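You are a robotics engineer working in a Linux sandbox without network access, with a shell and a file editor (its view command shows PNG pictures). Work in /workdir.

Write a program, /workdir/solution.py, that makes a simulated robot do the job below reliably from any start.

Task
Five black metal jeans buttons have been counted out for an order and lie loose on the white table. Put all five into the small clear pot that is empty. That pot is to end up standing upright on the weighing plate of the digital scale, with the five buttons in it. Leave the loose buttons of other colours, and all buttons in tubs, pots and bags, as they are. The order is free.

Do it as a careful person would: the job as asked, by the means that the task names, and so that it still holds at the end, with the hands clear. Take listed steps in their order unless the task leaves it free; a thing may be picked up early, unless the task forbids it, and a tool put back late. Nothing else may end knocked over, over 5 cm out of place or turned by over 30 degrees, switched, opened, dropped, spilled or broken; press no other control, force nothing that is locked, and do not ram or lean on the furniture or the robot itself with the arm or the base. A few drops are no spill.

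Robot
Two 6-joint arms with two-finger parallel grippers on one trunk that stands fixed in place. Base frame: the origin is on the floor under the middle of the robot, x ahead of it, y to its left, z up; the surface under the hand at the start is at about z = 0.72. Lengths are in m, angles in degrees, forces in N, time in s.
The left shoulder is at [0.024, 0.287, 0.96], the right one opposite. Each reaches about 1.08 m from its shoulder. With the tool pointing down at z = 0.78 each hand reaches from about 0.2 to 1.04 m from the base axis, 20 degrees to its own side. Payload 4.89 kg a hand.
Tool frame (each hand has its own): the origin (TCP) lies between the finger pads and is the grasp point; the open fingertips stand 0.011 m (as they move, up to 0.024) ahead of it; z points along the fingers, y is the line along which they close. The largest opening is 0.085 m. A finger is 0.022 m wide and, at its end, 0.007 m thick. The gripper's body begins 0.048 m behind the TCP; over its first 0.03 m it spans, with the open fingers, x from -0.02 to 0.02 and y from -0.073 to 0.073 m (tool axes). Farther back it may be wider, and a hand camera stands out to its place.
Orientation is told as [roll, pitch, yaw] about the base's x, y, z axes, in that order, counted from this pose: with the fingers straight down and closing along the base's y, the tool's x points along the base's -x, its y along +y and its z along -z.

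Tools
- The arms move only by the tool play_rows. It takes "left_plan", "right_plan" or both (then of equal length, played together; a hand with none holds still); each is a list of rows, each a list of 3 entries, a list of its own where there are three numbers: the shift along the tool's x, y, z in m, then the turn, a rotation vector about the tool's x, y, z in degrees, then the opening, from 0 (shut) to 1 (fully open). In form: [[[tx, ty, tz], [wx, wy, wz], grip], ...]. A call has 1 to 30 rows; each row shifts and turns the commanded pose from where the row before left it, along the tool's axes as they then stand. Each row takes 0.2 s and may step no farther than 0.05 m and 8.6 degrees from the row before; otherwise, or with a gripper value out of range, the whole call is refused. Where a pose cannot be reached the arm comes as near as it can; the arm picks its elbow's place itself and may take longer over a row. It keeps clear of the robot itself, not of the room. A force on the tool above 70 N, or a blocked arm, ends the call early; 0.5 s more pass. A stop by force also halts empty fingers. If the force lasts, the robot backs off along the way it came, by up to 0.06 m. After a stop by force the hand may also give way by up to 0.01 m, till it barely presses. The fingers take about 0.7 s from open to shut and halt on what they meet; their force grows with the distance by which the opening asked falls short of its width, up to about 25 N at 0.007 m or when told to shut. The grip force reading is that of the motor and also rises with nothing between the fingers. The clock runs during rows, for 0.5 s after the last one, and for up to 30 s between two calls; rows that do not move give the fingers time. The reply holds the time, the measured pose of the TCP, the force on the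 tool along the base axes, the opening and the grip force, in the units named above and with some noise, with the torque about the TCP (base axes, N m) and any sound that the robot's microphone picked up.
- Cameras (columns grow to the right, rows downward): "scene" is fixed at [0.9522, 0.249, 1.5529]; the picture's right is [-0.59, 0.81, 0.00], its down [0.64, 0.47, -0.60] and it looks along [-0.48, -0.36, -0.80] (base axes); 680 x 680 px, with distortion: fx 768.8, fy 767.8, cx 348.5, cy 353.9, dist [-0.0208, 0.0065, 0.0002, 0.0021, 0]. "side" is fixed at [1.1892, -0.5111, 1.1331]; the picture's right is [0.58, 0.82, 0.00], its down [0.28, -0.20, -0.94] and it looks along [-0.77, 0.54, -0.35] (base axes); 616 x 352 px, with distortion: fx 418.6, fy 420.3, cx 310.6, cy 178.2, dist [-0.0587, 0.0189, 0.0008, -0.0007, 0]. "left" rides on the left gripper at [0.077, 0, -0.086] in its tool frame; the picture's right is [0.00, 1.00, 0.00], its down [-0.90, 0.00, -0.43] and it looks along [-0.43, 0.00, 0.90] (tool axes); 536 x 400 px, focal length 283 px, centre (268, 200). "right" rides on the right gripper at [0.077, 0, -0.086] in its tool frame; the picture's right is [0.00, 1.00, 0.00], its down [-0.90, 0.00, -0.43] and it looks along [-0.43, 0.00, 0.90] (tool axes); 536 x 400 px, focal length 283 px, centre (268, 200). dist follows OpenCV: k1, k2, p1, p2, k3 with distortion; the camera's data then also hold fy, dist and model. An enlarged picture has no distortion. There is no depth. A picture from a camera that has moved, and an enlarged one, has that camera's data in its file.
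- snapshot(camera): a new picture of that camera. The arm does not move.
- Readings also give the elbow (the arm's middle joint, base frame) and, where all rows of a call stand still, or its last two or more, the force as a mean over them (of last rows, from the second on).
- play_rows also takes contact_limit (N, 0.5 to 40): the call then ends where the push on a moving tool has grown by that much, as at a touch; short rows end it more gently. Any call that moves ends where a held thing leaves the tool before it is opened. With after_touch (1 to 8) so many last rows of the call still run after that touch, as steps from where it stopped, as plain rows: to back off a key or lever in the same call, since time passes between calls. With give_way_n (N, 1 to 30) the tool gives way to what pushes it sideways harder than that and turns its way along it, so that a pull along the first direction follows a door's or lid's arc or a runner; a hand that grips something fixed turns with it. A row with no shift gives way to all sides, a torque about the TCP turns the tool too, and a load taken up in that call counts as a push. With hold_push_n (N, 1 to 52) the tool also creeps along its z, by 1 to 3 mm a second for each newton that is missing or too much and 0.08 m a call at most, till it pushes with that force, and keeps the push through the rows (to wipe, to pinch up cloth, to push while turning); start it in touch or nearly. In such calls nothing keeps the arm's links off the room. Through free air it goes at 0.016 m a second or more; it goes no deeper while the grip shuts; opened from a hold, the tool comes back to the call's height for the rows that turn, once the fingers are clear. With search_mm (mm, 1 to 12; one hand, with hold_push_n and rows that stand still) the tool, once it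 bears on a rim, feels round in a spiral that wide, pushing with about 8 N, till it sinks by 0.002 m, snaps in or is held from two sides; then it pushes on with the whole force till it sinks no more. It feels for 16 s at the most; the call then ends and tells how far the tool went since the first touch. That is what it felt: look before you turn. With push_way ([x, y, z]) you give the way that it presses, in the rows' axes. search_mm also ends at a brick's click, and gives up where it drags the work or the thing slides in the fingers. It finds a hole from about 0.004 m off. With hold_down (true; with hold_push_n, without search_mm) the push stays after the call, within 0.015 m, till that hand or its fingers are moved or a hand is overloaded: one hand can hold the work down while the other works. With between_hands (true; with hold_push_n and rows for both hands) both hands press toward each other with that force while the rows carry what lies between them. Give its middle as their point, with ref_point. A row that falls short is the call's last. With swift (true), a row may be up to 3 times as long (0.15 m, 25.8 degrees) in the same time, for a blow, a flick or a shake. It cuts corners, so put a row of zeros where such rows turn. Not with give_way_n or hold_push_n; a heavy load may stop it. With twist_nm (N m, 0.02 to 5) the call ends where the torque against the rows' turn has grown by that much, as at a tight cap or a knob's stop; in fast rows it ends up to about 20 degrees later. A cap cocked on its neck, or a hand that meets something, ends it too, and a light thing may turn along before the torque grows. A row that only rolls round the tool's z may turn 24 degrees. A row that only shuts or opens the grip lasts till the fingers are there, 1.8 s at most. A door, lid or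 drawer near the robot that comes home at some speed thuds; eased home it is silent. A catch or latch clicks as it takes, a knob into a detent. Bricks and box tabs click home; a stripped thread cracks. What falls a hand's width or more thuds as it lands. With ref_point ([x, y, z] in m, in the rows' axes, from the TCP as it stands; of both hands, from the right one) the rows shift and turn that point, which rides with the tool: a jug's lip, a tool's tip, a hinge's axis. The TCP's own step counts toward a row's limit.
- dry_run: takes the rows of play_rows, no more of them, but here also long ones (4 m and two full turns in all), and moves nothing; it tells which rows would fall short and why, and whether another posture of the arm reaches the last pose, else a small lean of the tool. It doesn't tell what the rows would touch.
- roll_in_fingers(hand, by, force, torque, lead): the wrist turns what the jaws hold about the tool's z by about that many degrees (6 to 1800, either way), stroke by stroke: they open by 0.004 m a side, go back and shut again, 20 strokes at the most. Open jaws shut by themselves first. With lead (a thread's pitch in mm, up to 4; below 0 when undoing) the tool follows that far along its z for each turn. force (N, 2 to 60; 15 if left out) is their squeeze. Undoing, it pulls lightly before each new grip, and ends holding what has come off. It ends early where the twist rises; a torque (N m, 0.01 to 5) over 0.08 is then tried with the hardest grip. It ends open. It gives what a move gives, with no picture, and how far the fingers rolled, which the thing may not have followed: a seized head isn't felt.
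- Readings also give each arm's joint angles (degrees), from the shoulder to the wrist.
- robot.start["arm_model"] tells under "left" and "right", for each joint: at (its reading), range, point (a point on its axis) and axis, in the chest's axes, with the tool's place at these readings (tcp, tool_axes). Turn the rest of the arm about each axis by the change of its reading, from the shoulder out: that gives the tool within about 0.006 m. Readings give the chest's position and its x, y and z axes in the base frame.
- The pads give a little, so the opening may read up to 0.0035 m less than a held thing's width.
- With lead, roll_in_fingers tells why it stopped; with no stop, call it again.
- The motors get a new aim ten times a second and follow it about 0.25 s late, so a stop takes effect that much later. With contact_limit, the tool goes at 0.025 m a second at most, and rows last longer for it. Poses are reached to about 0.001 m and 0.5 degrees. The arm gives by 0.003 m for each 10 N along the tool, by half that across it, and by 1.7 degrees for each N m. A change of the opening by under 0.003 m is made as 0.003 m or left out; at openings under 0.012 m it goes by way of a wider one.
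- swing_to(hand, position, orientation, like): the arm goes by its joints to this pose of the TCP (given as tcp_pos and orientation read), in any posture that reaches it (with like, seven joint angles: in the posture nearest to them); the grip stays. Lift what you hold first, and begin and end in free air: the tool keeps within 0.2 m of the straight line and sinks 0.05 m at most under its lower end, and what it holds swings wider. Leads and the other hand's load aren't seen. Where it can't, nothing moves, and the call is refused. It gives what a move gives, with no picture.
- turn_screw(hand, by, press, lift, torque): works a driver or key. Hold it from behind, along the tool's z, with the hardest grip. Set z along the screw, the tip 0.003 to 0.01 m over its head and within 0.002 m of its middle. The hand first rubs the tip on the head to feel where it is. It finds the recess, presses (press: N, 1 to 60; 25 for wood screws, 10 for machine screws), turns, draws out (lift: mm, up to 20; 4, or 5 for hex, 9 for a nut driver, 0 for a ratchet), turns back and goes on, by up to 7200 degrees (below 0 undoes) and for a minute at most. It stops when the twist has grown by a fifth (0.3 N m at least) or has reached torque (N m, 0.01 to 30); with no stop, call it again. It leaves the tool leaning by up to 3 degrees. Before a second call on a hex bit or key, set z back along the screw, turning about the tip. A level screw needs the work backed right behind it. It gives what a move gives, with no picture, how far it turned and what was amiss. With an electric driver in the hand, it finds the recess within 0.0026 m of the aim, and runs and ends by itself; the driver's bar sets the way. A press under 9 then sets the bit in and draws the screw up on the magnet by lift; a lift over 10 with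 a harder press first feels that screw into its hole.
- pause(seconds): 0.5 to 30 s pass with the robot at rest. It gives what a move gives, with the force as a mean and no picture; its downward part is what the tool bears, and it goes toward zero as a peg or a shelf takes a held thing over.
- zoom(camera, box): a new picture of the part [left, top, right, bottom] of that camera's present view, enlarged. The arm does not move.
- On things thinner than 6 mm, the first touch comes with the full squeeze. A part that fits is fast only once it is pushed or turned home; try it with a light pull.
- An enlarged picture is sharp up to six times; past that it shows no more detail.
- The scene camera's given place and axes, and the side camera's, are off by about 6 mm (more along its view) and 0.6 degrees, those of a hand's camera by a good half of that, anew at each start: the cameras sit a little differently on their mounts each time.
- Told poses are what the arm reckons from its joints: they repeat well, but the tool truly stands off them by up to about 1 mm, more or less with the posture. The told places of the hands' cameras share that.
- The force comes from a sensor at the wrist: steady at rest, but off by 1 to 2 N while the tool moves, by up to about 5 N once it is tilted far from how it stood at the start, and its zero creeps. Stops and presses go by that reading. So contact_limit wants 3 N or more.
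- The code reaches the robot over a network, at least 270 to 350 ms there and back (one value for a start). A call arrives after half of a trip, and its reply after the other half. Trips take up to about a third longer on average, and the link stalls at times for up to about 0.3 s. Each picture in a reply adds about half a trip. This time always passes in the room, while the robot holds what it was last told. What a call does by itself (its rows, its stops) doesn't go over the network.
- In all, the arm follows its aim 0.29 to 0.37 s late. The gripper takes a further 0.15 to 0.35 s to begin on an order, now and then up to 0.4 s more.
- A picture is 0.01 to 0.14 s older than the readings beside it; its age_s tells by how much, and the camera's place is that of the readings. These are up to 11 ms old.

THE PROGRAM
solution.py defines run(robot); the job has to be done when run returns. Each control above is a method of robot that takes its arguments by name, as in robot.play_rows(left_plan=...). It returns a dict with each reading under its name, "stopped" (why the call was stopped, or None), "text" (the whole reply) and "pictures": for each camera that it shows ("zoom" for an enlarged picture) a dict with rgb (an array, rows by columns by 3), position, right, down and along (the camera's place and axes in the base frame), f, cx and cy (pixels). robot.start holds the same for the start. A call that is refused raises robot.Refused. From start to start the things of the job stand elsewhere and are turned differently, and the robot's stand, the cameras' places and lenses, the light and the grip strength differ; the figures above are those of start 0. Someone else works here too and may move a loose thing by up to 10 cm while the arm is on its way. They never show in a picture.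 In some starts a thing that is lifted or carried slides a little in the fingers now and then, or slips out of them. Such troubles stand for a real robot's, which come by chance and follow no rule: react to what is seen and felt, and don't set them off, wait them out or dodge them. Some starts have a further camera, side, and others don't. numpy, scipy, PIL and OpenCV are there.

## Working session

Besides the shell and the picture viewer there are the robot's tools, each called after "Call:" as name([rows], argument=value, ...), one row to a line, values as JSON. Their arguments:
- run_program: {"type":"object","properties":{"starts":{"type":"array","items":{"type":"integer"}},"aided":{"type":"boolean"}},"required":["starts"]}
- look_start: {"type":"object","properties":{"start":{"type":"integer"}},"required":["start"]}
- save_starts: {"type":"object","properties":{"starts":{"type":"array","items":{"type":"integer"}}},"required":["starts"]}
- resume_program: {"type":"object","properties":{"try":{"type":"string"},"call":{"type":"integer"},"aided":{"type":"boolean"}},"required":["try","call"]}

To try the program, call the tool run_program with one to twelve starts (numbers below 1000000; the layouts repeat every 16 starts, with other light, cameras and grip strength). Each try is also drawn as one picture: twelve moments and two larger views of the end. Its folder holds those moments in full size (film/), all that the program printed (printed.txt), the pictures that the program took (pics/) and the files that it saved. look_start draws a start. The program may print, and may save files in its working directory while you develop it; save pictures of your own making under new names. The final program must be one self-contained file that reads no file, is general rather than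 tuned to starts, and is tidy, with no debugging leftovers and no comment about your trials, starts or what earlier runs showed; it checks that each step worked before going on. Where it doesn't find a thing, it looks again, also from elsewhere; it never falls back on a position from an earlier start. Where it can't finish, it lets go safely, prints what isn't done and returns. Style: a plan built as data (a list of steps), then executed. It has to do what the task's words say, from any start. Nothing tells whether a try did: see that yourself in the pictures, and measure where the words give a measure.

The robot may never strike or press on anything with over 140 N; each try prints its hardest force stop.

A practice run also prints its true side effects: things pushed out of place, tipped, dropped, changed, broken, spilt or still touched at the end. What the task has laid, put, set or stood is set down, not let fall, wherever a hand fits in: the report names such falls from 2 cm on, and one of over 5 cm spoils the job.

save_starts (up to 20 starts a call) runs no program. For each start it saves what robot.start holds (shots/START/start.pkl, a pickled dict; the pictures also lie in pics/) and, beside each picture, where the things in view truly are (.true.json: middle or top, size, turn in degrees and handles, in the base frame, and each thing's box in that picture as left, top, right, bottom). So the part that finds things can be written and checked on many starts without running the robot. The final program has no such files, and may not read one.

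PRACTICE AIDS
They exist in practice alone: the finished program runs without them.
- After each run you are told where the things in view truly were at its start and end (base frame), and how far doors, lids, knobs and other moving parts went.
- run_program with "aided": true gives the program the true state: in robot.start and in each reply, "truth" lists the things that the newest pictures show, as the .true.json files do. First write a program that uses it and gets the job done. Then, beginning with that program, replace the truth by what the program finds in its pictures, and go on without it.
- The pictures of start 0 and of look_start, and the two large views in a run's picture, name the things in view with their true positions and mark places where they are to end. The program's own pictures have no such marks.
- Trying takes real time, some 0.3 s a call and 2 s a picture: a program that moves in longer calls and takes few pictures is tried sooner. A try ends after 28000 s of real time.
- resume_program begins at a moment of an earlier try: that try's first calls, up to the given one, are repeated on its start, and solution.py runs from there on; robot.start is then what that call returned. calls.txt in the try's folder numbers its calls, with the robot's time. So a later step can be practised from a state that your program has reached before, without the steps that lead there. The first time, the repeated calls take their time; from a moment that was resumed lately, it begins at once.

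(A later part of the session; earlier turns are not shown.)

Call:
run_program(starts=[58,64,68,69,70,71,72,73,74,75,80,96])

```text
start 58: the program ran to its end; ended at 258 s after 133 calls; force stops 0; side effects: none; picture: runs/019_start58/film.png
truly, at the start (base frame, m): 17 mm jeans button middle [0.679, -0.023, 0.724], turned -3.0 degrees; weighing pot middle [0.576, -0.134, 0.742], turned 69.0 degrees; 17 mm jeans button middle [0.632, -0.031, 0.724], turned 176.0 degrees; 17 mm jeans button middle [0.484, -0.053, 0.724], turned -70.0 degrees; 17 mm jeans button middle [0.515, 0.106, 0.724], turned -114.0 degrees; 17 mm jeans button middle [0.523, 0.009, 0.724], turned 139.0 degrees; digital scale pan top [0.847, 0.001, 0.738], turned 86.0 degrees; marker cap middle [0.665, 0.26, 0.73], turned 80.0 degrees; big tub lid middle [0.538, 0.24, 0.725], turned 90.0 degrees; marker pen middle [0.714, 0.253, 0.729], turned 80.0 degrees; packing slip middle [0.67, 0.345, 0.72], its own corners [[0.707, 0.293, 0.72], [0.707, 0.397, 0.72], [0.633, 0.397, 0.72], [0.633, 0.293, 0.72]], 100% lying open; small parcel middle [0.69, 0.12, 0.737], turned 94.0 degrees; 20 mm bronze jeans button middle [0.787, 0.186, 0.727], turned -98.0 degrees; sorting pot middle [0.805, 0.175, 0.742], turned 84.0 degrees; 20 mm bronze jeans button middle [0.787, 0.164, 0.727], turned -150.0 degrees; ink pad middle [0.8, 0.345, 0.728], turned 90.0 degrees
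truly, at the end (base frame, m): 17 mm jeans button middle [0.826, 0.013, 0.745], turned -41.0 degrees; weighing pot middle [0.848, 0.002, 0.76], turned 86.0 degrees; 17 mm jeans button middle [0.869, -0.011, 0.745], turned 150.0 degrees; 17 mm jeans button middle [0.827, -0.008, 0.745], turned -62.0 degrees; 17 mm jeans button middle [0.851, -0.01, 0.745], turned 175.0 degrees; 17 mm jeans button middle [0.871, 0.011, 0.745], turned -146.0 degrees; digital scale pan top [0.847, 0.001, 0.738], turned 86.0 degrees; folded cloth middle [0.587, -0.338, 0.722], its own corners [[0.712, -0.456, 0.721], [0.712, -0.213, 0.721], [0.646, -0.212, 0.722], [0.636, -0.464, 0.721]], 61% lying open; big tub lid middle [0.538, 0.24, 0.725], turned 90.0 degrees; packing slip middle [0.67, 0.345, 0.72], its own corners [[0.707, 0.293, 0.72], [0.707, 0.397, 0.72], [0.633, 0.397, 0.72], [0.633, 0.293, 0.72]], 100% lying open; 14 mm shank button middle [0.727, -0.451, 0.743], turned -45.0 degrees; 17 mm jeans button middle [0.729, -0.441, 0.737], turned 156.0 degrees; marker cap middle [0.665, 0.26, 0.73], turned 80.0 degrees; 17 mm bronze jeans button middle [0.736, -0.412, 0.739], turned -36.0 degrees; 17 mm jeans button middle [0.731, -0.463, 0.737], turned -53.0 degrees; 17 mm jeans button middle [0.741, -0.437, 0.742], turned 170.0 degrees
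truly, parts that move: digital scale tare button slides from 0 (shut) to 2 (open) mm: -0 at the start, -0 to -0 on the way, -0 at the end
[40] pick up button 1: what the hand held has slipped out
[117] pick up button 3: the fingers did not get hold of the button
[258] The job is done.

start 64: the program ran to its end; ended at 207 s after 109 calls; force stops 0; side effects: none; picture: runs/019_start64/film.png
truly, at the start (base frame, m): 17 mm jeans button middle [0.452, -0.036, 0.724], turned 148.0 degrees; weighing pot middle [0.574, -0.128, 0.742], turned -176.0 degrees; 17 mm jeans button middle [0.58, 0.008, 0.724], turned -17.0 degrees; 17 mm jeans button middle [0.424, -0.167, 0.724], turned -175.0 degrees; 17 mm jeans button middle [0.578, -0.028, 0.724], turned 96.0 degrees; 17 mm jeans button middle [0.545, 0.102, 0.724], turned -90.0 degrees; digital scale pan top [0.797, 0.002, 0.738], turned 86.0 degrees; marker pen middle [0.664, 0.253, 0.729], turned 80.0 degrees; marker cap middle [0.615, 0.26, 0.73], turned 80.0 degrees; ink pad middle [0.75, 0.345, 0.728], turned 90.0 degrees; sorting pot middle [0.755, 0.175, 0.742], turned 84.0 degrees; packing slip middle [0.62, 0.345, 0.72], its own corners [[0.657, 0.293, 0.72], [0.657, 0.397, 0.72], [0.583, 0.397, 0.72], [0.583, 0.293, 0.72]], 100% lying open; 20 mm bronze jeans button middle [0.737, 0.186, 0.727], turned -98.0 degrees; 20 mm bronze jeans button middle [0.755, 0.175, 0.727], turned 104.0 degrees; 20 mm bronze jeans button middle [0.773, 0.186, 0.727], turned 12.0 degrees; 20 mm bronze jeans button middle [0.737, 0.164, 0.727], turned -150.0 degrees
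truly, at the end (base frame, m): 17 mm jeans button middle [0.818, -0.011, 0.745], turned 175.0 degrees; weighing pot middle [0.799, 0.002, 0.76], turned 176.0 degrees; 17 mm jeans button middle [0.778, 0.015, 0.745], turned -65.0 degrees; 17 mm jeans button middle [0.821, 0.011, 0.745], turned 176.0 degrees; 17 mm jeans button middle [0.777, -0.007, 0.745], turned 28.0 degrees; 17 mm jeans button middle [0.797, -0.009, 0.745], turned 176.0 degrees; digital scale pan top [0.797, 0.002, 0.738], turned 86.0 degrees; folded cloth middle [0.538, -0.338, 0.722], its own corners [[0.662, -0.456, 0.721], [0.662, -0.213, 0.721], [0.596, -0.212, 0.722], [0.587, -0.464, 0.721]], 61% lying open; packing slip middle [0.62, 0.345, 0.72], its own corners [[0.657, 0.293, 0.72], [0.657, 0.397, 0.72], [0.583, 0.397, 0.72], [0.583, 0.293, 0.72]], 100% lying open; 14 mm shank button middle [0.677, -0.451, 0.743], turned -45.0 degrees; big tub lid middle [0.488, 0.24, 0.725], turned 90.0 degrees; 14 mm shank button middle [0.674, -0.451, 0.737], turned -104.0 degrees; 17 mm jeans button middle [0.679, -0.441, 0.737], turned 156.0 degrees; 17 mm bronze jeans button middle [0.687, -0.411, 0.739], turned -36.0 degrees; 14 mm shank button middle [0.686, -0.425, 0.738], turned -57.0 degrees; 17 mm jeans button middle [0.691, -0.437, 0.742], turned 170.0 degrees
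truly, parts that move: digital scale tare button slides from 0 (shut) to 2 (open) mm: -0 at the start, -0 to -0 on the way, -0 at the end
[207] The job is done.

start 68: the program ran to its end; ended at 200 s after 109 calls; force stops 0; side effects: none; picture: runs/019_start68/film.png
truly, at the start (base frame, m): 17 mm jeans button middle [0.523, -0.026, 0.724], turned 34.0 degrees; weighing pot middle [0.604, -0.138, 0.742], turned 19.0 degrees; 17 mm jeans button middle [0.64, -0.003, 0.724], turned -169.0 degrees; 17 mm jeans button middle [0.557, 0.015, 0.724], turned 64.0 degrees; 17 mm jeans button middle [0.484, -0.097, 0.724], turned -12.0 degrees; 17 mm jeans button middle [0.687, -0.04, 0.724], turned 31.0 degrees; digital scale pan top [0.847, 0.001, 0.738], turned 86.0 degrees; big tub lid middle [0.538, 0.24, 0.725], turned 90.0 degrees; small parcel middle [0.69, 0.12, 0.737], turned 94.0 degrees; marker cap middle [0.665, 0.26, 0.73], turned 80.0 degrees; marker pen middle [0.714, 0.253, 0.729], turned 80.0 degrees; big button tub middle [0.786, -0.381, 0.764], turned 88.0 degrees; folded cloth middle [0.587, -0.338, 0.722], its own corners [[0.712, -0.456, 0.721], [0.712, -0.213, 0.721], [0.646, -0.212, 0.722], [0.636, -0.464, 0.721]], 61% lying open; 13 mm shank button middle [0.7, -0.01, 0.723], turned 140.0 degrees; 14 mm shank button middle [0.736, -0.356, 0.727], turned -129.0 degrees; 17 mm jeans button middle [0.73, -0.37, 0.73], turned 29.0 degrees
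truly, at the end (base frame, m): 17 mm jeans button middle [0.871, -0.011, 0.745], turned 37.0 degrees; weighing pot middle [0.848, 0.001, 0.76], turned -4.0 degrees; 17 mm jeans button middle [0.872, 0.011, 0.745], turned 176.0 degrees; 17 mm jeans button middle [0.847, -0.009, 0.745], turned 15.0 degrees; 17 mm jeans button middle [0.826, -0.009, 0.745], turned -36.0 degrees; 17 mm jeans button middle [0.827, 0.014, 0.745], turned -2.0 degrees; digital scale pan top [0.847, 0.001, 0.738], turned 86.0 degrees; folded cloth middle [0.587, -0.338, 0.722], its own corners [[0.712, -0.456, 0.721], [0.712, -0.213, 0.721], [0.646, -0.212, 0.722], [0.636, -0.464, 0.721]], 61% lying open; big tub lid middle [0.538, 0.24, 0.725], turned 90.0 degrees; packing slip middle [0.67, 0.345, 0.72], its own corners [[0.707, 0.293, 0.72], [0.707, 0.397, 0.72], [0.633, 0.397, 0.72], [0.633, 0.293, 0.72]], 100% lying open; 14 mm shank button middle [0.727, -0.451, 0.743], turned -45.0 degrees; 17 mm jeans button middle [0.729, -0.441, 0.737], turned 156.0 degrees; marker cap middle [0.665, 0.26, 0.73], turned 80.0 degrees; 17 mm bronze jeans button middle [0.736, -0.412, 0.739], turned -36.0 degrees; 14 mm shank button middle [0.735, -0.425, 0.738], turned -57.0 degrees; 14 mm shank button middle [0.725, -0.387, 0.73], turned -76.0 degrees
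truly, parts that move: digital scale tare button slides from 0 (shut) to 2 (open) mm: -0 at the start, -0 to -0 on the way, -0 at the end
[200] The job is done.

start 69: the program ran to its end; ended at 259 s after 142 calls; force stops 0; side effects: none; picture: runs/019_start69/film.png
truly, at the start (base frame, m): 17 mm jeans button middle [0.656, -0.154, 0.724], turned 143.0 degrees; weighing pot middle [0.495, -0.186, 0.742], turned -90.0 degrees; 17 mm jeans button middle [0.472, 0.007, 0.724], turned 66.0 degrees; 17 mm jeans button middle [0.607, -0.048, 0.724], turned -18.0 degrees; 17 mm jeans button middle [0.416, -0.164, 0.724], turned 64.0 degrees; 17 mm jeans button middle [0.538, 0.029, 0.724], turned 177.0 degrees; digital scale pan top [0.797, -0.048, 0.738], turned 86.0 degrees; small parcel middle [0.64, 0.07, 0.737], turned 94.0 degrees; sorting pot middle [0.755, 0.125, 0.742], turned 84.0 degrees; marker pen middle [0.664, 0.203, 0.729], turned 80.0 degrees; 20 mm bronze jeans button middle [0.737, 0.114, 0.727], turned -150.0 degrees; 20 mm bronze jeans button middle [0.737, 0.136, 0.727], turned -98.0 degrees; marker cap middle [0.615, 0.21, 0.73], turned 80.0 degrees; 20 mm bronze jeans button middle [0.755, 0.125, 0.727], turned 104.0 degrees; folded cloth middle [0.538, -0.388, 0.722], its own corners [[0.662, -0.506, 0.721], [0.662, -0.263, 0.721], [0.596, -0.262, 0.722], [0.587, -0.514, 0.721]], 61% lying open; 20 mm bronze jeans button middle [0.773, 0.136, 0.727], turned 12.0 degrees
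truly, at the end (base frame, m): 17 mm jeans button middle [0.791, -0.059, 0.745], turned 115.0 degrees; weighing pot middle [0.798, -0.049, 0.76], turned -94.0 degrees; 17 mm jeans button middle [0.826, -0.058, 0.745], turned 35.0 degrees; 17 mm jeans button middle [0.797, -0.038, 0.745], turned -5.0 degrees; 17 mm jeans button middle [0.777, -0.036, 0.745], turned 95.0 degrees; 17 mm jeans button middle [0.827, -0.041, 0.745], turned 158.0 degrees; digital scale pan top [0.797, -0.048, 0.738], turned 86.0 degrees; folded cloth middle [0.538, -0.388, 0.722], its own corners [[0.662, -0.506, 0.721], [0.662, -0.263, 0.721], [0.596, -0.262, 0.722], [0.587, -0.514, 0.721]], 61% lying open; 17 mm bronze jeans button middle [0.687, -0.461, 0.739], turned -36.0 degrees; packing slip middle [0.62, 0.295, 0.72], its own corners [[0.657, 0.243, 0.72], [0.657, 0.347, 0.72], [0.583, 0.347, 0.72], [0.583, 0.243, 0.72]], 100% lying open; 17 mm jeans button middle [0.68, -0.419, 0.73], turned 29.0 degrees; 20 mm copper jeans button middle [0.692, -0.437, 0.733], turned -21.0 degrees; 17 mm jeans button middle [0.691, -0.487, 0.742], turned 170.0 degrees; 14 mm shank button middle [0.699, -0.469, 0.741], turned -63.0 degrees; 14 mm shank button middle [0.686, -0.406, 0.727], turned -129.0 degrees; 17 mm jeans button middle [0.682, -0.512, 0.737], turned -53.0 degrees
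truly, parts that move: digital scale tare button slides from 0 (shut) to 2 (open) mm: -0 at the start, -0 to -0 on the way, -0 at the end
[40] put button 1 into the pot: what the hand held has slipped out
[259] The job is done.

start 70: the program ran to its end; ended at 207 s after 109 calls; force stops 0; side effects: none; picture: runs/019_start70/film.png
truly, at the start (base frame, m): 17 mm jeans button middle [0.471, -0.031, 0.724], turned 138.0 degrees; weighing pot middle [0.653, -0.128, 0.742], turned 144.0 degrees; 17 mm jeans button middle [0.717, 0.021, 0.724], turned 167.0 degrees; 17 mm jeans button middle [0.502, -0.154, 0.724], turned 20.0 degrees; 17 mm jeans button middle [0.506, -0.19, 0.724], turned -118.0 degrees; 17 mm jeans button middle [0.646, -0.01, 0.724], turned -7.0 degrees; digital scale pan top [0.847, 0.002, 0.738], turned 86.0 degrees; marker cap middle [0.665, 0.26, 0.73], turned 80.0 degrees; big tub lid middle [0.538, 0.24, 0.725], turned 90.0 degrees; folded cloth middle [0.588, -0.338, 0.722], its own corners [[0.712, -0.456, 0.721], [0.712, -0.213, 0.721], [0.646, -0.212, 0.722], [0.637, -0.464, 0.721]], 61% lying open; small parcel middle [0.69, 0.12, 0.737], turned 94.0 degrees; marker pen middle [0.714, 0.253, 0.729], turned 80.0 degrees; packing slip middle [0.67, 0.345, 0.72], its own corners [[0.707, 0.293, 0.72], [0.707, 0.397, 0.72], [0.633, 0.397, 0.72], [0.633, 0.293, 0.72]], 100% lying open; sorting pot middle [0.805, 0.175, 0.742], turned 84.0 degrees; 20 mm bronze jeans button middle [0.787, 0.186, 0.727], turned -98.0 degrees; 20 mm bronze jeans button middle [0.787, 0.164, 0.727], turned -150.0 degrees
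truly, at the end (base frame, m): 17 mm jeans button middle [0.845, -0.008, 0.745], turned 56.0 degrees; weighing pot middle [0.847, 0.003, 0.76], turned 86.0 degrees; 17 mm jeans button middle [0.872, 0.014, 0.745], turned 145.0 degrees; 17 mm jeans button middle [0.827, 0.015, 0.745], turned -65.0 degrees; 17 mm jeans button middle [0.871, -0.007, 0.745], turned 144.0 degrees; 17 mm jeans button middle [0.825, -0.007, 0.745], turned -65.0 degrees; digital scale pan top [0.847, 0.002, 0.738], turned 86.0 degrees; folded cloth middle [0.588, -0.338, 0.722], its own corners [[0.712, -0.456, 0.721], [0.712, -0.213, 0.721], [0.646, -0.212, 0.722], [0.637, -0.464, 0.721]], 61% lying open; big tub lid middle [0.538, 0.24, 0.725], turned 90.0 degrees; packing slip middle [0.67, 0.345, 0.72], its own corners [[0.707, 0.293, 0.72], [0.707, 0.397, 0.72], [0.633, 0.397, 0.72], [0.633, 0.293, 0.72]], 100% lying open; 14 mm shank button middle [0.727, -0.451, 0.743], turned -45.0 degrees; 17 mm jeans button middle [0.729, -0.441, 0.737], turned 156.0 degrees; marker cap middle [0.665, 0.26, 0.73], turned 80.0 degrees; 17 mm bronze jeans button middle [0.737, -0.411, 0.739], turned -36.0 degrees; 14 mm shank button middle [0.736, -0.425, 0.738], turned -57.0 degrees; 14 mm shank button middle [0.725, -0.387, 0.73], turned -75.0 degrees
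truly, parts that move: digital scale tare button slides from 0 (shut) to 2 (open) mm: -0 at the start, -0 to -0 on the way, -0 at the end
[207] The job is done.

start 71: the program ran to its end; ended at 201 s after 109 calls; force stops 0; side effects: none; picture: runs/019_start71/film.png
truly, at the start (base frame, m): 17 mm jeans button middle [0.514, 0.076, 0.724], turned -138.0 degrees; weighing pot middle [0.653, -0.088, 0.742], turned -87.0 degrees; 17 mm jeans button middle [0.531, 0.119, 0.724], turned 63.0 degrees; 17 mm jeans button middle [0.564, -0.131, 0.724], turned 5.0 degrees; 17 mm jeans button middle [0.742, -0.086, 0.724], turned 28.0 degrees; 17 mm jeans button middle [0.621, 0.075, 0.724], turned -112.0 degrees; digital scale pan top [0.897, 0.051, 0.738], turned 86.0 degrees; marker cap middle [0.715, 0.31, 0.73], turned 80.0 degrees; small parcel middle [0.74, 0.17, 0.737], turned 94.0 degrees; marker pen middle [0.764, 0.303, 0.729], turned 80.0 degrees; big tub lid middle [0.588, 0.29, 0.725], turned 90.0 degrees; sorting pot middle [0.855, 0.225, 0.742], turned 84.0 degrees; 20 mm bronze jeans button middle [0.837, 0.236, 0.727], turned -98.0 degrees; 20 mm bronze jeans button middle [0.837, 0.214, 0.727], turned -150.0 degrees; packing slip middle [0.72, 0.395, 0.72], its own corners [[0.757, 0.343, 0.72], [0.757, 0.447, 0.72], [0.683, 0.447, 0.72], [0.683, 0.343, 0.72]], 100% lying open; 20 mm bronze jeans button middle [0.855, 0.225, 0.727], turned 104.0 degrees
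truly, at the end (base frame, m): 17 mm jeans button middle [0.921, 0.064, 0.745], turned -121.0 degrees; weighing pot middle [0.897, 0.053, 0.76], turned -94.0 degrees; 17 mm jeans button middle [0.896, 0.044, 0.745], turned 32.0 degrees; 17 mm jeans button middle [0.878, 0.066, 0.745], turned -96.0 degrees; 17 mm jeans button middle [0.875, 0.044, 0.745], turned 21.0 degrees; 17 mm jeans button middle [0.921, 0.042, 0.745], turned -94.0 degrees; digital scale pan top [0.897, 0.051, 0.738], turned 86.0 degrees; big tub lid middle [0.588, 0.29, 0.725], turned 90.0 degrees; pot lid middle [0.355, 0.27, 0.725], turned 90.0 degrees; folded cloth middle [0.637, -0.288, 0.722], its own corners [[0.762, -0.406, 0.721], [0.762, -0.163, 0.721], [0.696, -0.162, 0.722], [0.686, -0.414, 0.721]], 61% lying open; packing slip middle [0.72, 0.395, 0.72], its own corners [[0.757, 0.343, 0.72], [0.757, 0.447, 0.72], [0.683, 0.447, 0.72], [0.683, 0.343, 0.72]], 100% lying open; marker cap middle [0.715, 0.31, 0.73], turned 80.0 degrees; folded cloth middle [0.638, -0.61, 0.721], its own corners [[0.539, -0.791, 0.721], [0.549, -0.438, 0.721], [0.554, -0.444, 0.722], [0.545, -0.788, 0.722]], 54% lying open; 14 mm shank button middle [0.777, -0.401, 0.743], turned -45.0 degrees; 14 mm shank button middle [0.774, -0.401, 0.737], turned -104.0 degrees; 17 mm jeans button middle [0.779, -0.391, 0.737], turned 156.0 degrees
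truly, parts that move: digital scale tare button slides from 0 (shut) to 2 (open) mm: -0 at the start, -0 to -0 on the way, -0 at the end
[200] The job is done.

start 72: the program ran to its end; ended at 203 s after 109 calls; force stops 0; side effects: none; picture: runs/019_start72/film.png
truly, at the start (base frame, m): 17 mm jeans button middle [0.595, 0.044, 0.724], turned 38.0 degrees; weighing pot middle [0.473, -0.007, 0.742], turned 97.0 degrees; 17 mm jeans button middle [0.477, -0.094, 0.724], turned -147.0 degrees; 17 mm jeans button middle [0.549, 0.13, 0.724], turned 11.0 degrees; 17 mm jeans button middle [0.663, 0.089, 0.724], turned -147.0 degrees; 17 mm jeans button middle [0.554, 0.021, 0.724], turned -172.0 degrees; digital scale pan top [0.797, 0.051, 0.738], turned 86.0 degrees; small parcel middle [0.64, 0.17, 0.737], turned 94.0 degrees; big tub lid middle [0.488, 0.29, 0.725], turned 90.0 degrees; marker cap middle [0.615, 0.31, 0.73], turned 80.0 degrees; marker pen middle [0.664, 0.303, 0.729], turned 80.0 degrees; folded cloth middle [0.537, -0.288, 0.722], its own corners [[0.662, -0.406, 0.721], [0.662, -0.163, 0.721], [0.596, -0.162, 0.722], [0.586, -0.414, 0.721]], 61% lying open; 13 mm shank button middle [0.65, 0.04, 0.723], turned 140.0 degrees; 20 mm bronze jeans button middle [0.737, 0.214, 0.727], turned -150.0 degrees; 20 mm bronze jeans button middle [0.737, 0.236, 0.727], turned -98.0 degrees; sorting pot middle [0.755, 0.225, 0.742], turned 84.0 degrees
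truly, at the end (base frame, m): 17 mm jeans button middle [0.825, 0.038, 0.745], turned 52.0 degrees; weighing pot middle [0.799, 0.053, 0.76], turned 86.0 degrees; 17 mm jeans button middle [0.784, 0.041, 0.745], turned -63.0 degrees; 17 mm jeans button middle [0.826, 0.06, 0.745], turned -6.0 degrees; 17 mm jeans button middle [0.808, 0.062, 0.745], turned 116.0 degrees; 17 mm jeans button middle [0.785, 0.064, 0.745], turned 177.0 degrees; digital scale pan top [0.797, 0.051, 0.738], turned 86.0 degrees; big tub lid middle [0.488, 0.29, 0.725], turned 90.0 degrees; folded cloth middle [0.537, -0.288, 0.722], its own corners [[0.662, -0.406, 0.721], [0.662, -0.163, 0.721], [0.596, -0.162, 0.722], [0.586, -0.414, 0.721]], 61% lying open; packing slip middle [0.62, 0.395, 0.72], its own corners [[0.657, 0.343, 0.72], [0.657, 0.447, 0.72], [0.583, 0.447, 0.72], [0.583, 0.343, 0.72]], 100% lying open; marker cap middle [0.615, 0.31, 0.73], turned 80.0 degrees; 17 mm jeans button middle [0.679, -0.391, 0.737], turned 156.0 degrees; 17 mm jeans button middle [0.681, -0.413, 0.737], turned -53.0 degrees; 14 mm shank button middle [0.685, -0.375, 0.738], turned -57.0 degrees; 17 mm jeans button middle [0.691, -0.387, 0.742], turned 170.0 degrees; 17 mm bronze jeans button middle [0.686, -0.362, 0.739], turned -36.0 degrees
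truly, parts that move: digital scale tare button slides from 0 (shut) to 2 (open) mm: -0 at the start, -0 to -0 on the way, -0 at the end
[203] The job is done.

start 73: the program ran to its end; ended at 214 s after 109 calls; force stops 0; side effects: none; picture: runs/019_start73/film.png
truly, at the start (base frame, m): 17 mm jeans button middle [0.757, 0.022, 0.724], turned -123.0 degrees; weighing pot middle [0.637, -0.123, 0.742], turned 172.0 degrees; 17 mm jeans button middle [0.596, 0.029, 0.724], turned 12.0 degrees; 17 mm jeans button middle [0.718, -0.106, 0.724], turned -173.0 degrees; 17 mm jeans button middle [0.602, 0.106, 0.724], turned 92.0 degrees; 17 mm jeans button middle [0.715, 0.032, 0.724], turned 41.0 degrees; digital scale pan top [0.897, 0.001, 0.738], turned 86.0 degrees; big tub lid middle [0.588, 0.24, 0.725], turned 90.0 degrees; folded cloth middle [0.637, -0.338, 0.722], its own corners [[0.762, -0.456, 0.721], [0.762, -0.213, 0.721], [0.696, -0.212, 0.722], [0.686, -0.464, 0.721]], 61% lying open; pot lid middle [0.355, 0.22, 0.725], turned 90.0 degrees; marker cap middle [0.715, 0.26, 0.73], turned 80.0 degrees; small parcel middle [0.74, 0.12, 0.737], turned 94.0 degrees; 17 mm jeans button middle [0.78, -0.37, 0.73], turned 29.0 degrees; 14 mm shank button middle [0.786, -0.356, 0.727], turned -129.0 degrees; 14 mm shank button middle [0.775, -0.387, 0.73], turned -76.0 degrees; 20 mm copper jeans button middle [0.792, -0.387, 0.733], turned -21.0 degrees
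truly, at the end (base frame, m): 17 mm jeans button middle [0.921, 0.01, 0.745], turned 157.0 degrees; weighing pot middle [0.896, 0.001, 0.76], turned 176.0 degrees; 17 mm jeans button middle [0.876, 0.013, 0.745], turned -3.0 degrees; 17 mm jeans button middle [0.874, -0.009, 0.745], turned 174.0 degrees; 17 mm jeans button middle [0.894, -0.01, 0.745], turned -4.0 degrees; 17 mm jeans button middle [0.917, -0.011, 0.745], turned 115.0 degrees; digital scale pan top [0.897, 0.001, 0.738], turned 86.0 degrees; folded cloth middle [0.637, -0.338, 0.722], its own corners [[0.762, -0.456, 0.721], [0.762, -0.213, 0.721], [0.696, -0.212, 0.722], [0.686, -0.464, 0.721]], 61% lying open; big tub lid middle [0.588, 0.24, 0.725], turned 90.0 degrees; pot lid middle [0.355, 0.22, 0.725], turned 90.0 degrees; packing slip middle [0.72, 0.345, 0.72], its own corners [[0.757, 0.293, 0.72], [0.757, 0.397, 0.72], [0.683, 0.397, 0.72], [0.683, 0.293, 0.72]], 100% lying open; marker cap middle [0.715, 0.26, 0.73], turned 80.0 degrees; 14 mm shank button middle [0.777, -0.451, 0.743], turned -45.0 degrees; 14 mm shank button middle [0.774, -0.451, 0.737], turned -104.0 degrees; 17 mm jeans button middle [0.779, -0.441, 0.737], turned 156.0 degrees; 17 mm bronze jeans button middle [0.786, -0.412, 0.739], turned -36.0 degrees
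truly, parts that move: digital scale tare button slides from 0 (shut) to 2 (open) mm: -0 at the start, -0 to -0 on the way, -0 at the end
[214] The job is done.

start 74: the program ran to its end; ended at 206 s after 110 calls; force stops 0; side effects: none; picture: runs/019_start74/film.png
truly, at the start (base frame, m): 17 mm jeans button middle [0.679, -0.023, 0.724], turned -3.0 degrees; weighing pot middle [0.576, -0.134, 0.742], turned 69.0 degrees; 17 mm jeans button middle [0.632, -0.031, 0.724], turned 176.0 degrees; 17 mm jeans button middle [0.484, -0.053, 0.724], turned -70.0 degrees; 17 mm jeans button middle [0.515, 0.106, 0.724], turned -114.0 degrees; 17 mm jeans button middle [0.523, 0.009, 0.724], turned 139.0 degrees; digital scale pan top [0.847, 0.001, 0.738], turned 86.0 degrees; folded cloth middle [0.587, -0.338, 0.722], its own corners [[0.712, -0.456, 0.721], [0.712, -0.213, 0.721], [0.646, -0.212, 0.722], [0.636, -0.464, 0.721]], 61% lying open; big tub lid middle [0.538, 0.24, 0.725], turned 90.0 degrees; 14 mm shank button middle [0.736, -0.356, 0.727], turned -129.0 degrees; 17 mm jeans button middle [0.73, -0.37, 0.73], turned 29.0 degrees; 14 mm shank button middle [0.725, -0.387, 0.73], turned -76.0 degrees; 14 mm shank button middle [0.738, -0.373, 0.726], turned 162.0 degrees; 20 mm copper jeans button middle [0.742, -0.387, 0.733], turned -21.0 degrees; small parcel middle [0.69, 0.12, 0.737], turned 94.0 degrees; 14 mm shank button middle [0.734, -0.386, 0.728], turned 173.0 degrees
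truly, at the end (base frame, m): 17 mm jeans button middle [0.835, 0.013, 0.745], turned -42.0 degrees; weighing pot middle [0.85, 0.0, 0.76], turned 86.0 degrees; 17 mm jeans button middle [0.834, -0.009, 0.745], turned 176.0 degrees; 17 mm jeans button middle [0.87, -0.023, 0.745], turned -94.0 degrees; 17 mm jeans button middle [0.871, -0.002, 0.745], turned -115.0 degrees; 17 mm jeans button middle [0.873, 0.02, 0.745], turned 145.0 degrees; digital scale pan top [0.847, 0.001, 0.738], turned 86.0 degrees; folded cloth middle [0.587, -0.338, 0.722], its own corners [[0.712, -0.456, 0.721], [0.712, -0.213, 0.721], [0.646, -0.212, 0.722], [0.636, -0.464, 0.721]], 61% lying open; big tub lid middle [0.538, 0.24, 0.725], turned 90.0 degrees; packing slip middle [0.67, 0.345, 0.72], its own corners [[0.707, 0.293, 0.72], [0.707, 0.397, 0.72], [0.633, 0.397, 0.72], [0.633, 0.293, 0.72]], 100% lying open; 14 mm shank button middle [0.727, -0.451, 0.743], turned -45.0 degrees; 14 mm shank button middle [0.724, -0.451, 0.737], turned -104.0 degrees; 17 mm jeans button middle [0.729, -0.441, 0.737], turned 156.0 degrees; marker cap middle [0.665, 0.26, 0.73], turned 80.0 degrees; 17 mm bronze jeans button middle [0.736, -0.412, 0.739], turned -36.0 degrees; 14 mm shank button middle [0.735, -0.425, 0.738], turned -57.0 degrees
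truly, parts that move: digital scale tare button slides from 0 (shut) to 2 (open) mm: -0 at the start, -0 to -0 on the way, -0 at the end
[206] The job is done.

start 75: the program ran to its end; ended at 666 s after 318 calls; force stops 0; side effects: none; picture: runs/019_start75/film.png
truly, at the start (base frame, m): 17 mm jeans button middle [0.483, 0.004, 0.724], turned 21.0 degrees; weighing pot middle [0.519, -0.17, 0.742], turned -76.0 degrees; 17 mm jeans button middle [0.469, 0.039, 0.724], turned 142.0 degrees; 17 mm jeans button middle [0.661, -0.053, 0.724], turned 17.0 degrees; 17 mm jeans button middle [0.52, -0.066, 0.724], turned -136.0 degrees; 17 mm jeans button middle [0.576, -0.012, 0.724], turned -145.0 degrees; digital scale pan top [0.847, -0.049, 0.738], turned 86.0 degrees; marker cap middle [0.665, 0.21, 0.73], turned 80.0 degrees; marker pen middle [0.714, 0.203, 0.729], turned 80.0 degrees; packing slip middle [0.67, 0.295, 0.72], its own corners [[0.707, 0.243, 0.72], [0.707, 0.347, 0.72], [0.633, 0.347, 0.72], [0.633, 0.243, 0.72]], 100% lying open; big tub lid middle [0.538, 0.19, 0.725], turned 90.0 degrees; small parcel middle [0.69, 0.07, 0.737], turned 94.0 degrees; sorting pot middle [0.805, 0.125, 0.742], turned 84.0 degrees; ink pad middle [0.8, 0.295, 0.728], turned 90.0 degrees; 20 mm bronze jeans button middle [0.787, 0.136, 0.727], turned -98.0 degrees; folded cloth middle [0.587, -0.388, 0.722], its own corners [[0.712, -0.506, 0.721], [0.712, -0.263, 0.721], [0.646, -0.262, 0.722], [0.636, -0.514, 0.721]], 61% lying open
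truly, at the end (base frame, m): 17 mm jeans button middle [0.835, -0.037, 0.745], turned 54.0 degrees; weighing pot middle [0.847, -0.049, 0.76], turned -95.0 degrees; 17 mm jeans button middle [0.877, -0.043, 0.745], turned 129.0 degrees; 17 mm jeans button middle [0.852, -0.039, 0.746], turned -11.0 degrees; 17 mm jeans button middle [0.875, -0.073, 0.745], turned 83.0 degrees; 17 mm jeans button middle [0.84, -0.06, 0.745], turned 173.0 degrees; digital scale pan top [0.847, -0.049, 0.738], turned 86.0 degrees; folded cloth middle [0.587, -0.388, 0.722], its own corners [[0.712, -0.506, 0.721], [0.712, -0.263, 0.721], [0.646, -0.262, 0.722], [0.636, -0.514, 0.721]], 61% lying open; packing slip middle [0.67, 0.295, 0.72], its own corners [[0.707, 0.243, 0.72], [0.707, 0.347, 0.72], [0.633, 0.347, 0.72], [0.633, 0.243, 0.72]], 100% lying open; big tub lid middle [0.538, 0.19, 0.725], turned 90.0 degrees; 14 mm shank button middle [0.725, -0.437, 0.73], turned -76.0 degrees; 17 mm bronze jeans button middle [0.736, -0.462, 0.739], turned -36.0 degrees; 17 mm jeans button middle [0.729, -0.491, 0.737], turned 156.0 degrees; 17 mm jeans button middle [0.73, -0.42, 0.73], turned 29.0 degrees; 14 mm shank button middle [0.727, -0.478, 0.729], turned 37.0 degrees; 20 mm copper jeans button middle [0.742, -0.437, 0.733], turned -21.0 degrees
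truly, parts that move: digital scale tare button slides from 0 (shut) to 2 (open) mm: -0 at the start, -0 to -0 on the way, -0 at the end
[43] put button 1 into the pot: what the hand held has slipped out
[101] put button 3 into the pot: what the hand held has slipped out
[205] find button 5: no loose black button is in sight
[252] find button 5: no loose black button is in sight
[303] find button 5: no loose black button is in sight
[360] find button 5: no loose black button is in sight
[414] find button 5: no loose black button is in sight
[469] find button 5: no loose black button is in sight
[526] find button 5: no loose black button is in sight
[590] find button 5: no loose black button is in sight
[632] stand the pot on the weighing plate: not yet
[666] The job is done.

start 80: the program ran to its end; ended at 208 s after 109 calls; force stops 0; side effects: none; picture: runs/019_start80/film.png
truly, at the start (base frame, m): 17 mm jeans button middle [0.452, -0.036, 0.724], turned 148.0 degrees; weighing pot middle [0.574, -0.128, 0.742], turned -176.0 degrees; 17 mm jeans button middle [0.58, 0.008, 0.724], turned -17.0 degrees; 17 mm jeans button middle [0.424, -0.167, 0.724], turned -175.0 degrees; 17 mm jeans button middle [0.578, -0.028, 0.724], turned 96.0 degrees; 17 mm jeans button middle [0.545, 0.102, 0.724], turned -90.0 degrees; digital scale pan top [0.797, 0.001, 0.738], turned 86.0 degrees; folded cloth middle [0.537, -0.338, 0.722], its own corners [[0.662, -0.456, 0.721], [0.662, -0.213, 0.721], [0.596, -0.212, 0.722], [0.586, -0.464, 0.721]], 61% lying open; 17 mm jeans button middle [0.68, -0.37, 0.73], turned 29.0 degrees; 14 mm shank button middle [0.675, -0.387, 0.73], turned -76.0 degrees; 14 mm shank button middle [0.686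, -0.356, 0.727], turned -129.0 degrees; small parcel middle [0.64, 0.12, 0.737], turned 94.0 degrees; marker cap middle [0.615, 0.26, 0.73], turned 80.0 degrees; 20 mm copper jeans button middle [0.692, -0.387, 0.733], turned -21.0 degrees; 17 mm bronze jeans button middle [0.686, -0.412, 0.739], turned -36.0 degrees; marker pen middle [0.664, 0.253, 0.729], turned 80.0 degrees
truly, at the end (base frame, m): 17 mm jeans button middle [0.82, -0.01, 0.745], turned 179.0 degrees; weighing pot middle [0.797, 0.001, 0.76], turned 176.0 degrees; 17 mm jeans button middle [0.776, 0.014, 0.745], turned -63.0 degrees; 17 mm jeans button middle [0.822, 0.011, 0.745], turned 178.0 degrees; 17 mm jeans button middle [0.774, -0.008, 0.745], turned 22.0 degrees; 17 mm jeans button middle [0.793, -0.009, 0.745], turned 177.0 degrees; digital scale pan top [0.797, 0.001, 0.738], turned 86.0 degrees; folded cloth middle [0.537, -0.338, 0.722], its own corners [[0.662, -0.456, 0.721], [0.662, -0.213, 0.721], [0.596, -0.212, 0.722], [0.586, -0.464, 0.721]], 61% lying open; packing slip middle [0.62, 0.345, 0.72], its own corners [[0.657, 0.293, 0.72], [0.657, 0.397, 0.72], [0.583, 0.397, 0.72], [0.583, 0.293, 0.72]], 100% lying open; 14 mm shank button middle [0.677, -0.451, 0.743], turned -45.0 degrees; big tub lid middle [0.488, 0.24, 0.725], turned 90.0 degrees; 14 mm shank button middle [0.674, -0.451, 0.737], turned -104.0 degrees; 17 mm jeans button middle [0.679, -0.441, 0.737], turned 156.0 degrees; 17 mm bronze jeans button middle [0.686, -0.412, 0.739], turned -36.0 degrees; 14 mm shank button middle [0.685, -0.425, 0.738], turned -57.0 degrees; 17 mm jeans button middle [0.691, -0.437, 0.742], turned 170.0 degrees
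truly, parts that move: digital scale tare button slides from 0 (shut) to 2 (open) mm: -0 at the start, -0 to -0 on the way, -0 at the end
[208] The job is done.

start 96: the program ran to its end; ended at 210 s after 114 calls; force stops 0; side effects: none; picture: runs/019_start96/film.png
truly, at the start (base frame, m): 17 mm jeans button middle [0.452, -0.036, 0.724], turned 148.0 degrees; weighing pot middle [0.574, -0.128, 0.742], turned -176.0 degrees; 17 mm jeans button middle [0.58, 0.008, 0.724], turned -17.0 degrees; 17 mm jeans button middle [0.424, -0.167, 0.724], turned -175.0 degrees; 17 mm jeans button middle [0.578, -0.028, 0.724], turned 96.0 degrees; 17 mm jeans button middle [0.545, 0.102, 0.724], turned -90.0 degrees; digital scale pan top [0.797, 0.001, 0.738], turned 86.0 degrees; marker pen middle [0.664, 0.253, 0.729], turned 80.0 degrees; marker cap middle [0.615, 0.26, 0.73], turned 80.0 degrees; packing slip middle [0.62, 0.345, 0.72], its own corners [[0.657, 0.293, 0.72], [0.657, 0.397, 0.72], [0.583, 0.397, 0.72], [0.583, 0.293, 0.72]], 100% lying open; folded cloth middle [0.537, -0.338, 0.722], its own corners [[0.662, -0.456, 0.721], [0.662, -0.213, 0.721], [0.596, -0.212, 0.722], [0.586, -0.464, 0.721]], 61% lying open; ink pad middle [0.75, 0.345, 0.728], turned 90.0 degrees; sorting pot middle [0.755, 0.175, 0.742], turned 84.0 degrees; 17 mm bronze jeans button middle [0.686, -0.412, 0.739], turned -36.0 degrees; 14 mm shank button middle [0.675, -0.387, 0.73], turned -76.0 degrees; 20 mm bronze jeans button middle [0.737, 0.186, 0.727], turned -98.0 degrees
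truly, at the end (base frame, m): 17 mm jeans button middle [0.774, 0.014, 0.745], turned 58.0 degrees; weighing pot middle [0.797, 0.001, 0.76], turned 176.0 degrees; 17 mm jeans button middle [0.819, 0.012, 0.745], turned -37.0 degrees; 17 mm jeans button middle [0.817, -0.011, 0.745], turned 174.0 degrees; 17 mm jeans button middle [0.773, -0.008, 0.745], turned 23.0 degrees; 17 mm jeans button middle [0.793, -0.01, 0.745], turned 175.0 degrees; digital scale pan top [0.797, 0.001, 0.738], turned 86.0 degrees; folded cloth middle [0.537, -0.338, 0.722], its own corners [[0.662, -0.456, 0.721], [0.662, -0.213, 0.721], [0.596, -0.212, 0.722], [0.586, -0.464, 0.721]], 61% lying open; packing slip middle [0.62, 0.345, 0.72], its own corners [[0.657, 0.293, 0.72], [0.657, 0.397, 0.72], [0.583, 0.397, 0.72], [0.583, 0.293, 0.72]], 100% lying open; 14 mm shank button middle [0.677, -0.451, 0.743], turned -45.0 degrees; big tub lid middle [0.488, 0.24, 0.725], turned 90.0 degrees; 17 mm jeans button middle [0.679, -0.441, 0.737], turned 156.0 degrees; 17 mm bronze jeans button middle [0.686, -0.412, 0.739], turned -36.0 degrees; 17 mm jeans button middle [0.691, -0.437, 0.742], turned 170.0 degrees; 14 mm shank button middle [0.675, -0.387, 0.73], turned -76.0 degrees; 17 mm jeans button middle [0.681, -0.463, 0.737], turned -53.0 degrees
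truly, parts that move: digital scale tare button slides from 0 (shut) to 2 (open) mm: -0 at the start, -0 to -0 on the way, -0 at the end
[46] put button 1 into the pot: the pot is not where it was seen
[210] The job is done.
```

```bash
cd /workdir && cat dev/show.sh; sh dev/show.sh 019_start75 95 175 2>/dev/null | cut -c1-230 | head -80 || true
```

```text
#!/bin/sh
awk -v a=$2 -v b=$3 '{t=substr($0,2,6)+0; if(t>=a&&t<=b)print}' /workdir/runs/$1/debug.txt | grep -v "${4:-pot_contents}" | sed "s/{'contact_limit': 4.0}/CL/; s/(right hand): //; s/; the commanded.*//; s/the force on the tool changed by as much as was asked/touch/; s/ 0.0 0.0)/)/g" | cut -c1-220
[  96.2]   play r 1  to P(0.4822 0.0033 0.0030 -46.0 0.1 -0.2) got P(0.4825 0.0033 0.0034 -46.1 0.1 -0.4) w 0.0056/0.0033/34 F [0.0, -0.3, -0.3] 
[  97.8]   play r 3  to P(0.4823 0.0033 0.0535 -46.1 0.1 -0.3) got P(0.4825 0.0033 0.0536 -46.1 0.1 -0.4) w 0.0056/0.0033/34 F [0.0, -0.1, -0.7] 
[  97.8] ## pick up button 3: done
[  97.8] free_spot [ 14.0449]  -> [0.4935, -0.1666]
[ 100.6]   play r 8  to P(0.4935 -0.1666 0.0535 14.0) got P(0.4931 -0.1659 0.0533 14.1 0.0 0.3) w 0.0000/0.0033/0 F [0.0, 0.4, -0.7] stopped in row 8 the held thing left the tool
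[ 100.6] ## put button 3 into the pot: what the hand held has slipped out
[ 102.8]   play r 6  to P(0.7200 -0.0393 0.1200 14.0) got P(0.7198 -0.0384 0.1196 14.1 -0.1 0.5) w 0.0240/0.0240/0 F [-0.4, 0.4, -0.5] 
[ 102.8] picture 15
[ 102.8] buttons_in [ V15 ]  -> [[0.6598, -0.0547]]
[ 102.8] best_grip [ V15 [0.6598, -0.0547]]  -> [14.0670 0]
[ 104.9]   play r 2  to P(0.6598 -0.0547 0.0570 14.1) got P(0.6603 -0.0548 0.0563 14.1 0.1 0.1) w 0.0240/0.0240/0 F [0.1, 0.5, -0.6] 
[ 104.9] picture 16
[ 104.9] search_outline [[V16] POT  0.0000 1]  -> [[0.2005 P(0.5709 -0.0008 0.0000 1.2)]]
[ 104.9] buttons_in [ V16 ]  -> [[0.6596, -0.0542]]
[ 104.9] hover_over_button [ [0.6609, -0.054]]  -> P(0.6597 -0.0544 0.0000 14.1)
[ 109.9]   play r 17 CL to P(0.6597 -0.0544 -0.0060 14.1) got P(0.6600 -0.0548 -0.0021 14.1 0.1 0.1) w 0.0240/0.0240/0 F [0.3, 0.6, 0.3] stopped in row 17 touch
[ 109.9] lower [ P(0.6597 -0.0544 0.0000 14.1) 0.0060]  -> True
[ 111.2]   play r 1  to P(0.6597 -0.0544 0.0027 14.1) got P(0.6597 -0.0548 0.0025 14.1 0.1 0.1) w 0.0240/0.0240/0 F [0.7, 0.3, -0.1] 
[ 112.9]   play r 1  to P(0.6597 -0.0546 0.0026 14.1) got P(0.6597 -0.0548 0.0026 14.1 0.1 0.1) w 0.0080/0.0078/0 F [0.8, 0.4, -0.2] 
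[ 115.0]   play r 1  to P(0.6597 -0.0547 0.0026 14.1 0.0 0.1) got P(0.6597 -0.0548 0.0026 14.1 0.1 0.1) w 0.0056/0.0033/34 F [0.4, 0.2, -0.1] 
[ 116.6]   play r 3  to P(0.6597 -0.0547 0.0532 14.1 0.1 0.1) got P(0.6599 -0.0547 0.0536 14.1 0.1 0.1) w 0.0056/0.0033/34 F [0.1, 0.0, 0.4] 
[ 116.6] ## pick up button 3: done
[ 116.6] free_spot [ 14.0449]  -> [0.4935, -0.1666]
[ 119.0]   play r 7  to P(0.4935 -0.1666 0.0532 14.0) got P(0.4934 -0.1662 0.0535 14.1 0.0 -0.5) w 0.0056/0.0033/35 F [0.2, 0.0, 0.1] 
[ 119.0] picture 17
[ 119.0] search_outline [[V17] POT  0.0000 1]  -> [[0.4384 P(0.5182 -0.1711 0.0000 14.7)]]
[ 119.0] is_still_there [V17 POT P(0.5176 -0.1719 0.0000 14.0)]  -> True
[ 119.0] confirm_pot []  -> None
[ 122.7]   play r 16 CL to P(0.4935 -0.1666 -0.0003 14.0) got P(0.4937 -0.1657 0.0140 14.1 -0.1 -0.3) w 0.0056/0.0033/34 F [-0.3, 0.2, 1.5] stopped in row 11 touch
[ 124.1]   play r 8 CL to P(0.4935 -0.1666 -0.0003 14.0) got P(0.4939 -0.1658 0.0139 14.1 0.0 0.3) w 0.0056/0.0033/35 F [0.1, 0.3, 2.1] stopped in row 3 touch
[ 124.1] lower [ P(0.4935 -0.1666 0.0077 14.0) 0.0080]  -> True
[ 125.7]   play r 1  to P(0.4937 -0.1663 0.0139 14.1 0.0 0.1) got P(0.4939 -0.1658 0.0139 14.1 0.0 0.3) w 0.0140/0.0140/0 F [0.0, 0.1, 0.4] 
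[ 127.2]   play r 2  to P(0.4937 -0.1661 0.0730 14.1 0.0 0.2) got P(0.4930 -0.1663 0.0724 14.1 0.0 0.3) w 0.0140/0.0140/0 F [0.1, 0.4, 0.1] 
[ 128.7]   play r 2  to P(0.5546 -0.1626 0.1100 14.0) got P(0.5549 -0.1632 0.1099 14.1 -0.0 -0.2) w 0.0240/0.0240/0 F [-0.8, -0.1, -0.4] 
[ 128.7] picture 18
[ 128.7] search_outline [[V18] POT  0.0000 3]  -> [[0.5092 P(0.5175 -0.1715 0.0000 14.3)] [0.0856 P(0.5309 -0.2937 0.0000 0.1)] [0.0298 P(0.6205 -0.2914 0.0000 0.3)]]
[ 128.7] fit_free [V18] [0.4985 P(0.5162 -0.1733 0.0001 14.2 -2.8 1.6)]
[ 128.7] inspect_pot [ [0.5176, -0.1719] 14.0449 3]  -> P(0.5175 -0.1715 0.0000 14.3)
[ 128.7] ## put button 3 into the pot: done
[ 133.1]   play r 6  to P(0.5152 0.0761 0.1200 39.3) got P(0.5150 0.0761 0.1202 39.1 -0.3 0.1) w 0.0240/0.0240/0 F [0.5, 0.7, -0.4] 
[ 133.1] picture 19
[ 133.1] buttons_in [ V19 ]  -> [[0.4682, 0.0372]]
[ 133.1] best_grip [ V19 [0.4682, 0.0372]]  -> [39.2198 0]
[ 135.2]   play r 2  to P(0.4682 0.0372 0.0570 39.2) got P(0.4694 0.0372 0.0570 39.0) w 0.0240/0.0240/0 F [0.0, -0.2, 0.4] 
[ 135.2] picture 20
[ 135.2] search_outline [[V20] POT  0.0000 1]  -> [[-0.1316 P(0.4958 0.1094 0.0000 0.1)]]
[ 135.2] buttons_in [ V20 ]  -> [[0.468, 0.0374]]
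[ 135.2] hover_over_button [ [0.468, 0.0375]]  -> P(0.4681 0.0373 0.0000 39.2)
[ 140.3]   play r 17 CL to P(0.4681 0.0373 -0.0060 39.2) got P(0.4687 0.0381 -0.0019 39.1 -0.1 0.2) w 0.0240/0.0240/0 F [-0.7, -0.2, 0.9] stopped in row 17 touch
[ 140.3] lower [ P(0.4681 0.0373 0.0000 39.2) 0.0060]  -> True
[ 141.6]   play r 1  to P(0.4681 0.0373 0.0029 39.2) got P(0.4695 0.0370 0.0028 39.6 0.2 -0.4) w 0.0240/0.0240/0 F [0.1, 0.4, -0.8] 
[ 143.4]   play r 1  to P(0.4687 0.0372 0.0029 39.4 0.1 -0.1) got P(0.4694 0.0370 0.0026 39.6 0.1 -0.3) w 0.0080/0.0078/0 F [0.2, 0.2, -0.5] 
[ 145.4]   play r 1  to P(0.4690 0.0371 0.0028 39.5 0.1 -0.2) got P(0.4688 0.0373 0.0029 39.6 0.2 -0.4) w 0.0056/0.0033/35 F [0.4, 0.2, -0.1] 
[ 147.0]   play r 3  to P(0.4689 0.0372 0.0532 39.5 0.1 -0.3) got P(0.4686 0.0373 0.0532 39.6 0.2 -0.4) w 0.0056/0.0033/34 F [-0.2, 0.3, -1.0] 
[ 147.0] ## pick up button 4: done
[ 147.0] free_spot [ 14.2993]  -> [0.5361, -0.1554]
[ 149.4]   play r 7  to P(0.5361 -0.1554 0.0532 14.3) got P(0.5356 -0.1555 0.0524 14.2 0.2 0.3) w 0.0056/0.0033/34 F [0.5, 0.1, 0.1] 
[ 149.4] picture 21
[ 149.4] search_outline [[V21] POT  0.0000 1]  -> [[0.5517 P(0.5179 -0.1722 0.0000 14.5)]]
[ 149.4] is_still_there [V21 POT P(0.5175 -0.1715 0.0000 14.3)]  -> True
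[ 149.4] confirm_pot []  -> None
[ 154.1]   play r 16 CL to P(0.5361 -0.1554 -0.0003 14.3) got P(0.5352 -0.1549 0.0053 14.3 0.1 0.2) w 0.0056/0.0033/35 F [-0.7, 0.1, 1.1] stopped in row 15 touch
[ 154.1] lower [ P(0.5361 -0.1554 0.0077 14.3) 0.0080]  -> True
[ 155.7]   play r 1  to P(0.5358 -0.1552 0.0053 14.3 0.1 0.1) got P(0.5353 -0.1549 0.0053 14.3 0.1 0.2) w 0.0140/0.0140/0 F [-0.7, 0.2, 0.4] 
[ 157.3]   play r 3  to P(0.5356 -0.1551 0.0730 14.3 0.1 0.2) got P(0.5352 -0.1552 0.0739 14.3 0.2 0.1) w 0.0140/0.0140/0 F [0.1, 0.1, -0.3] 
[ 159.1]   play r 1  to P(0.5546 -0.1620 0.1100 14.3) got P(0.5539 -0.1622 0.1103 14.3 -0.3 -0.1) w 0.0240/0.0240/0 F [-0.2, 0.6, -0.1] 
[ 159.1] picture 22
[ 159.1] search_outline [[V22] POT  0.0000 3]  -> [[0.4910 P(0.5178 -0.1717 0.0000 14.3)] [0.0407 P(0.6222 -0.2916 0.0000 -2.4)] [0.0203 P(0.5309 -0.2938 0.0000 0.4)]]
[ 159.1] fit_free [V22] [0.4856 P(0.5169 -0.1723 0.0032 14.3 0.6 1.1)]
[ 159.1] inspect_pot [ [0.5175, -0.1715] 14.2993 4]  -> P(0.5178 -0.1717 0.0000 14.3)
[ 159.1] ## put button 4 into the pot: done
[ 162.2]   play r 1  to P(0.5548 -0.1623 0.1100 14.3) got P(0.5544 -0.1629 0.1104 14.3 -0.3 -0.1) w 0.0240/0.0240/0 F [-0.4, 0.6, 0.0] 
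[ 162.2] picture 23
[ 162.2] search_outline [[V23] POT  0.0000 3]  -> [[0.5072 P(0.5177 -0.1716 0.0000 14.6)] [0.0648 P(0.5310 -0.2940 0.0000 0.3)] [-0.0012 P(0.6207 -0.2913 0.0000 0.2)]]
[ 162.2] fit_free [V23] [0.5080 P(0.5181 -0.1711 0.0001 14.4 1.1 -0.7)]
[ 162.2] inspect_pot [ [0.5178, -0.1717] 14.2519 4]  -> P(0.5177 -0.1716 0.0000 14.6)
[ 165.6]   play r 4  to P(0.6987 -0.1246 0.1500 14.6) got P(0.6982 -0.1248 0.1497 14.3 0.1 0.2) w 0.0852/0.0850/0 F [-1.0, 0.3, 0.1] 
[ 165.6] picture 24
[ 165.6] buttons_in [ V24 ]  -> []
[ 168.4]   play r 4  to P(0.5646 -0.0458 0.1500 14.6) got P(0.5647 -0.0458 0.1500 14.2 0.1 -0.1) w 0.0852/0.0850/0 F [0.5, -0.1, 0.0] 
```

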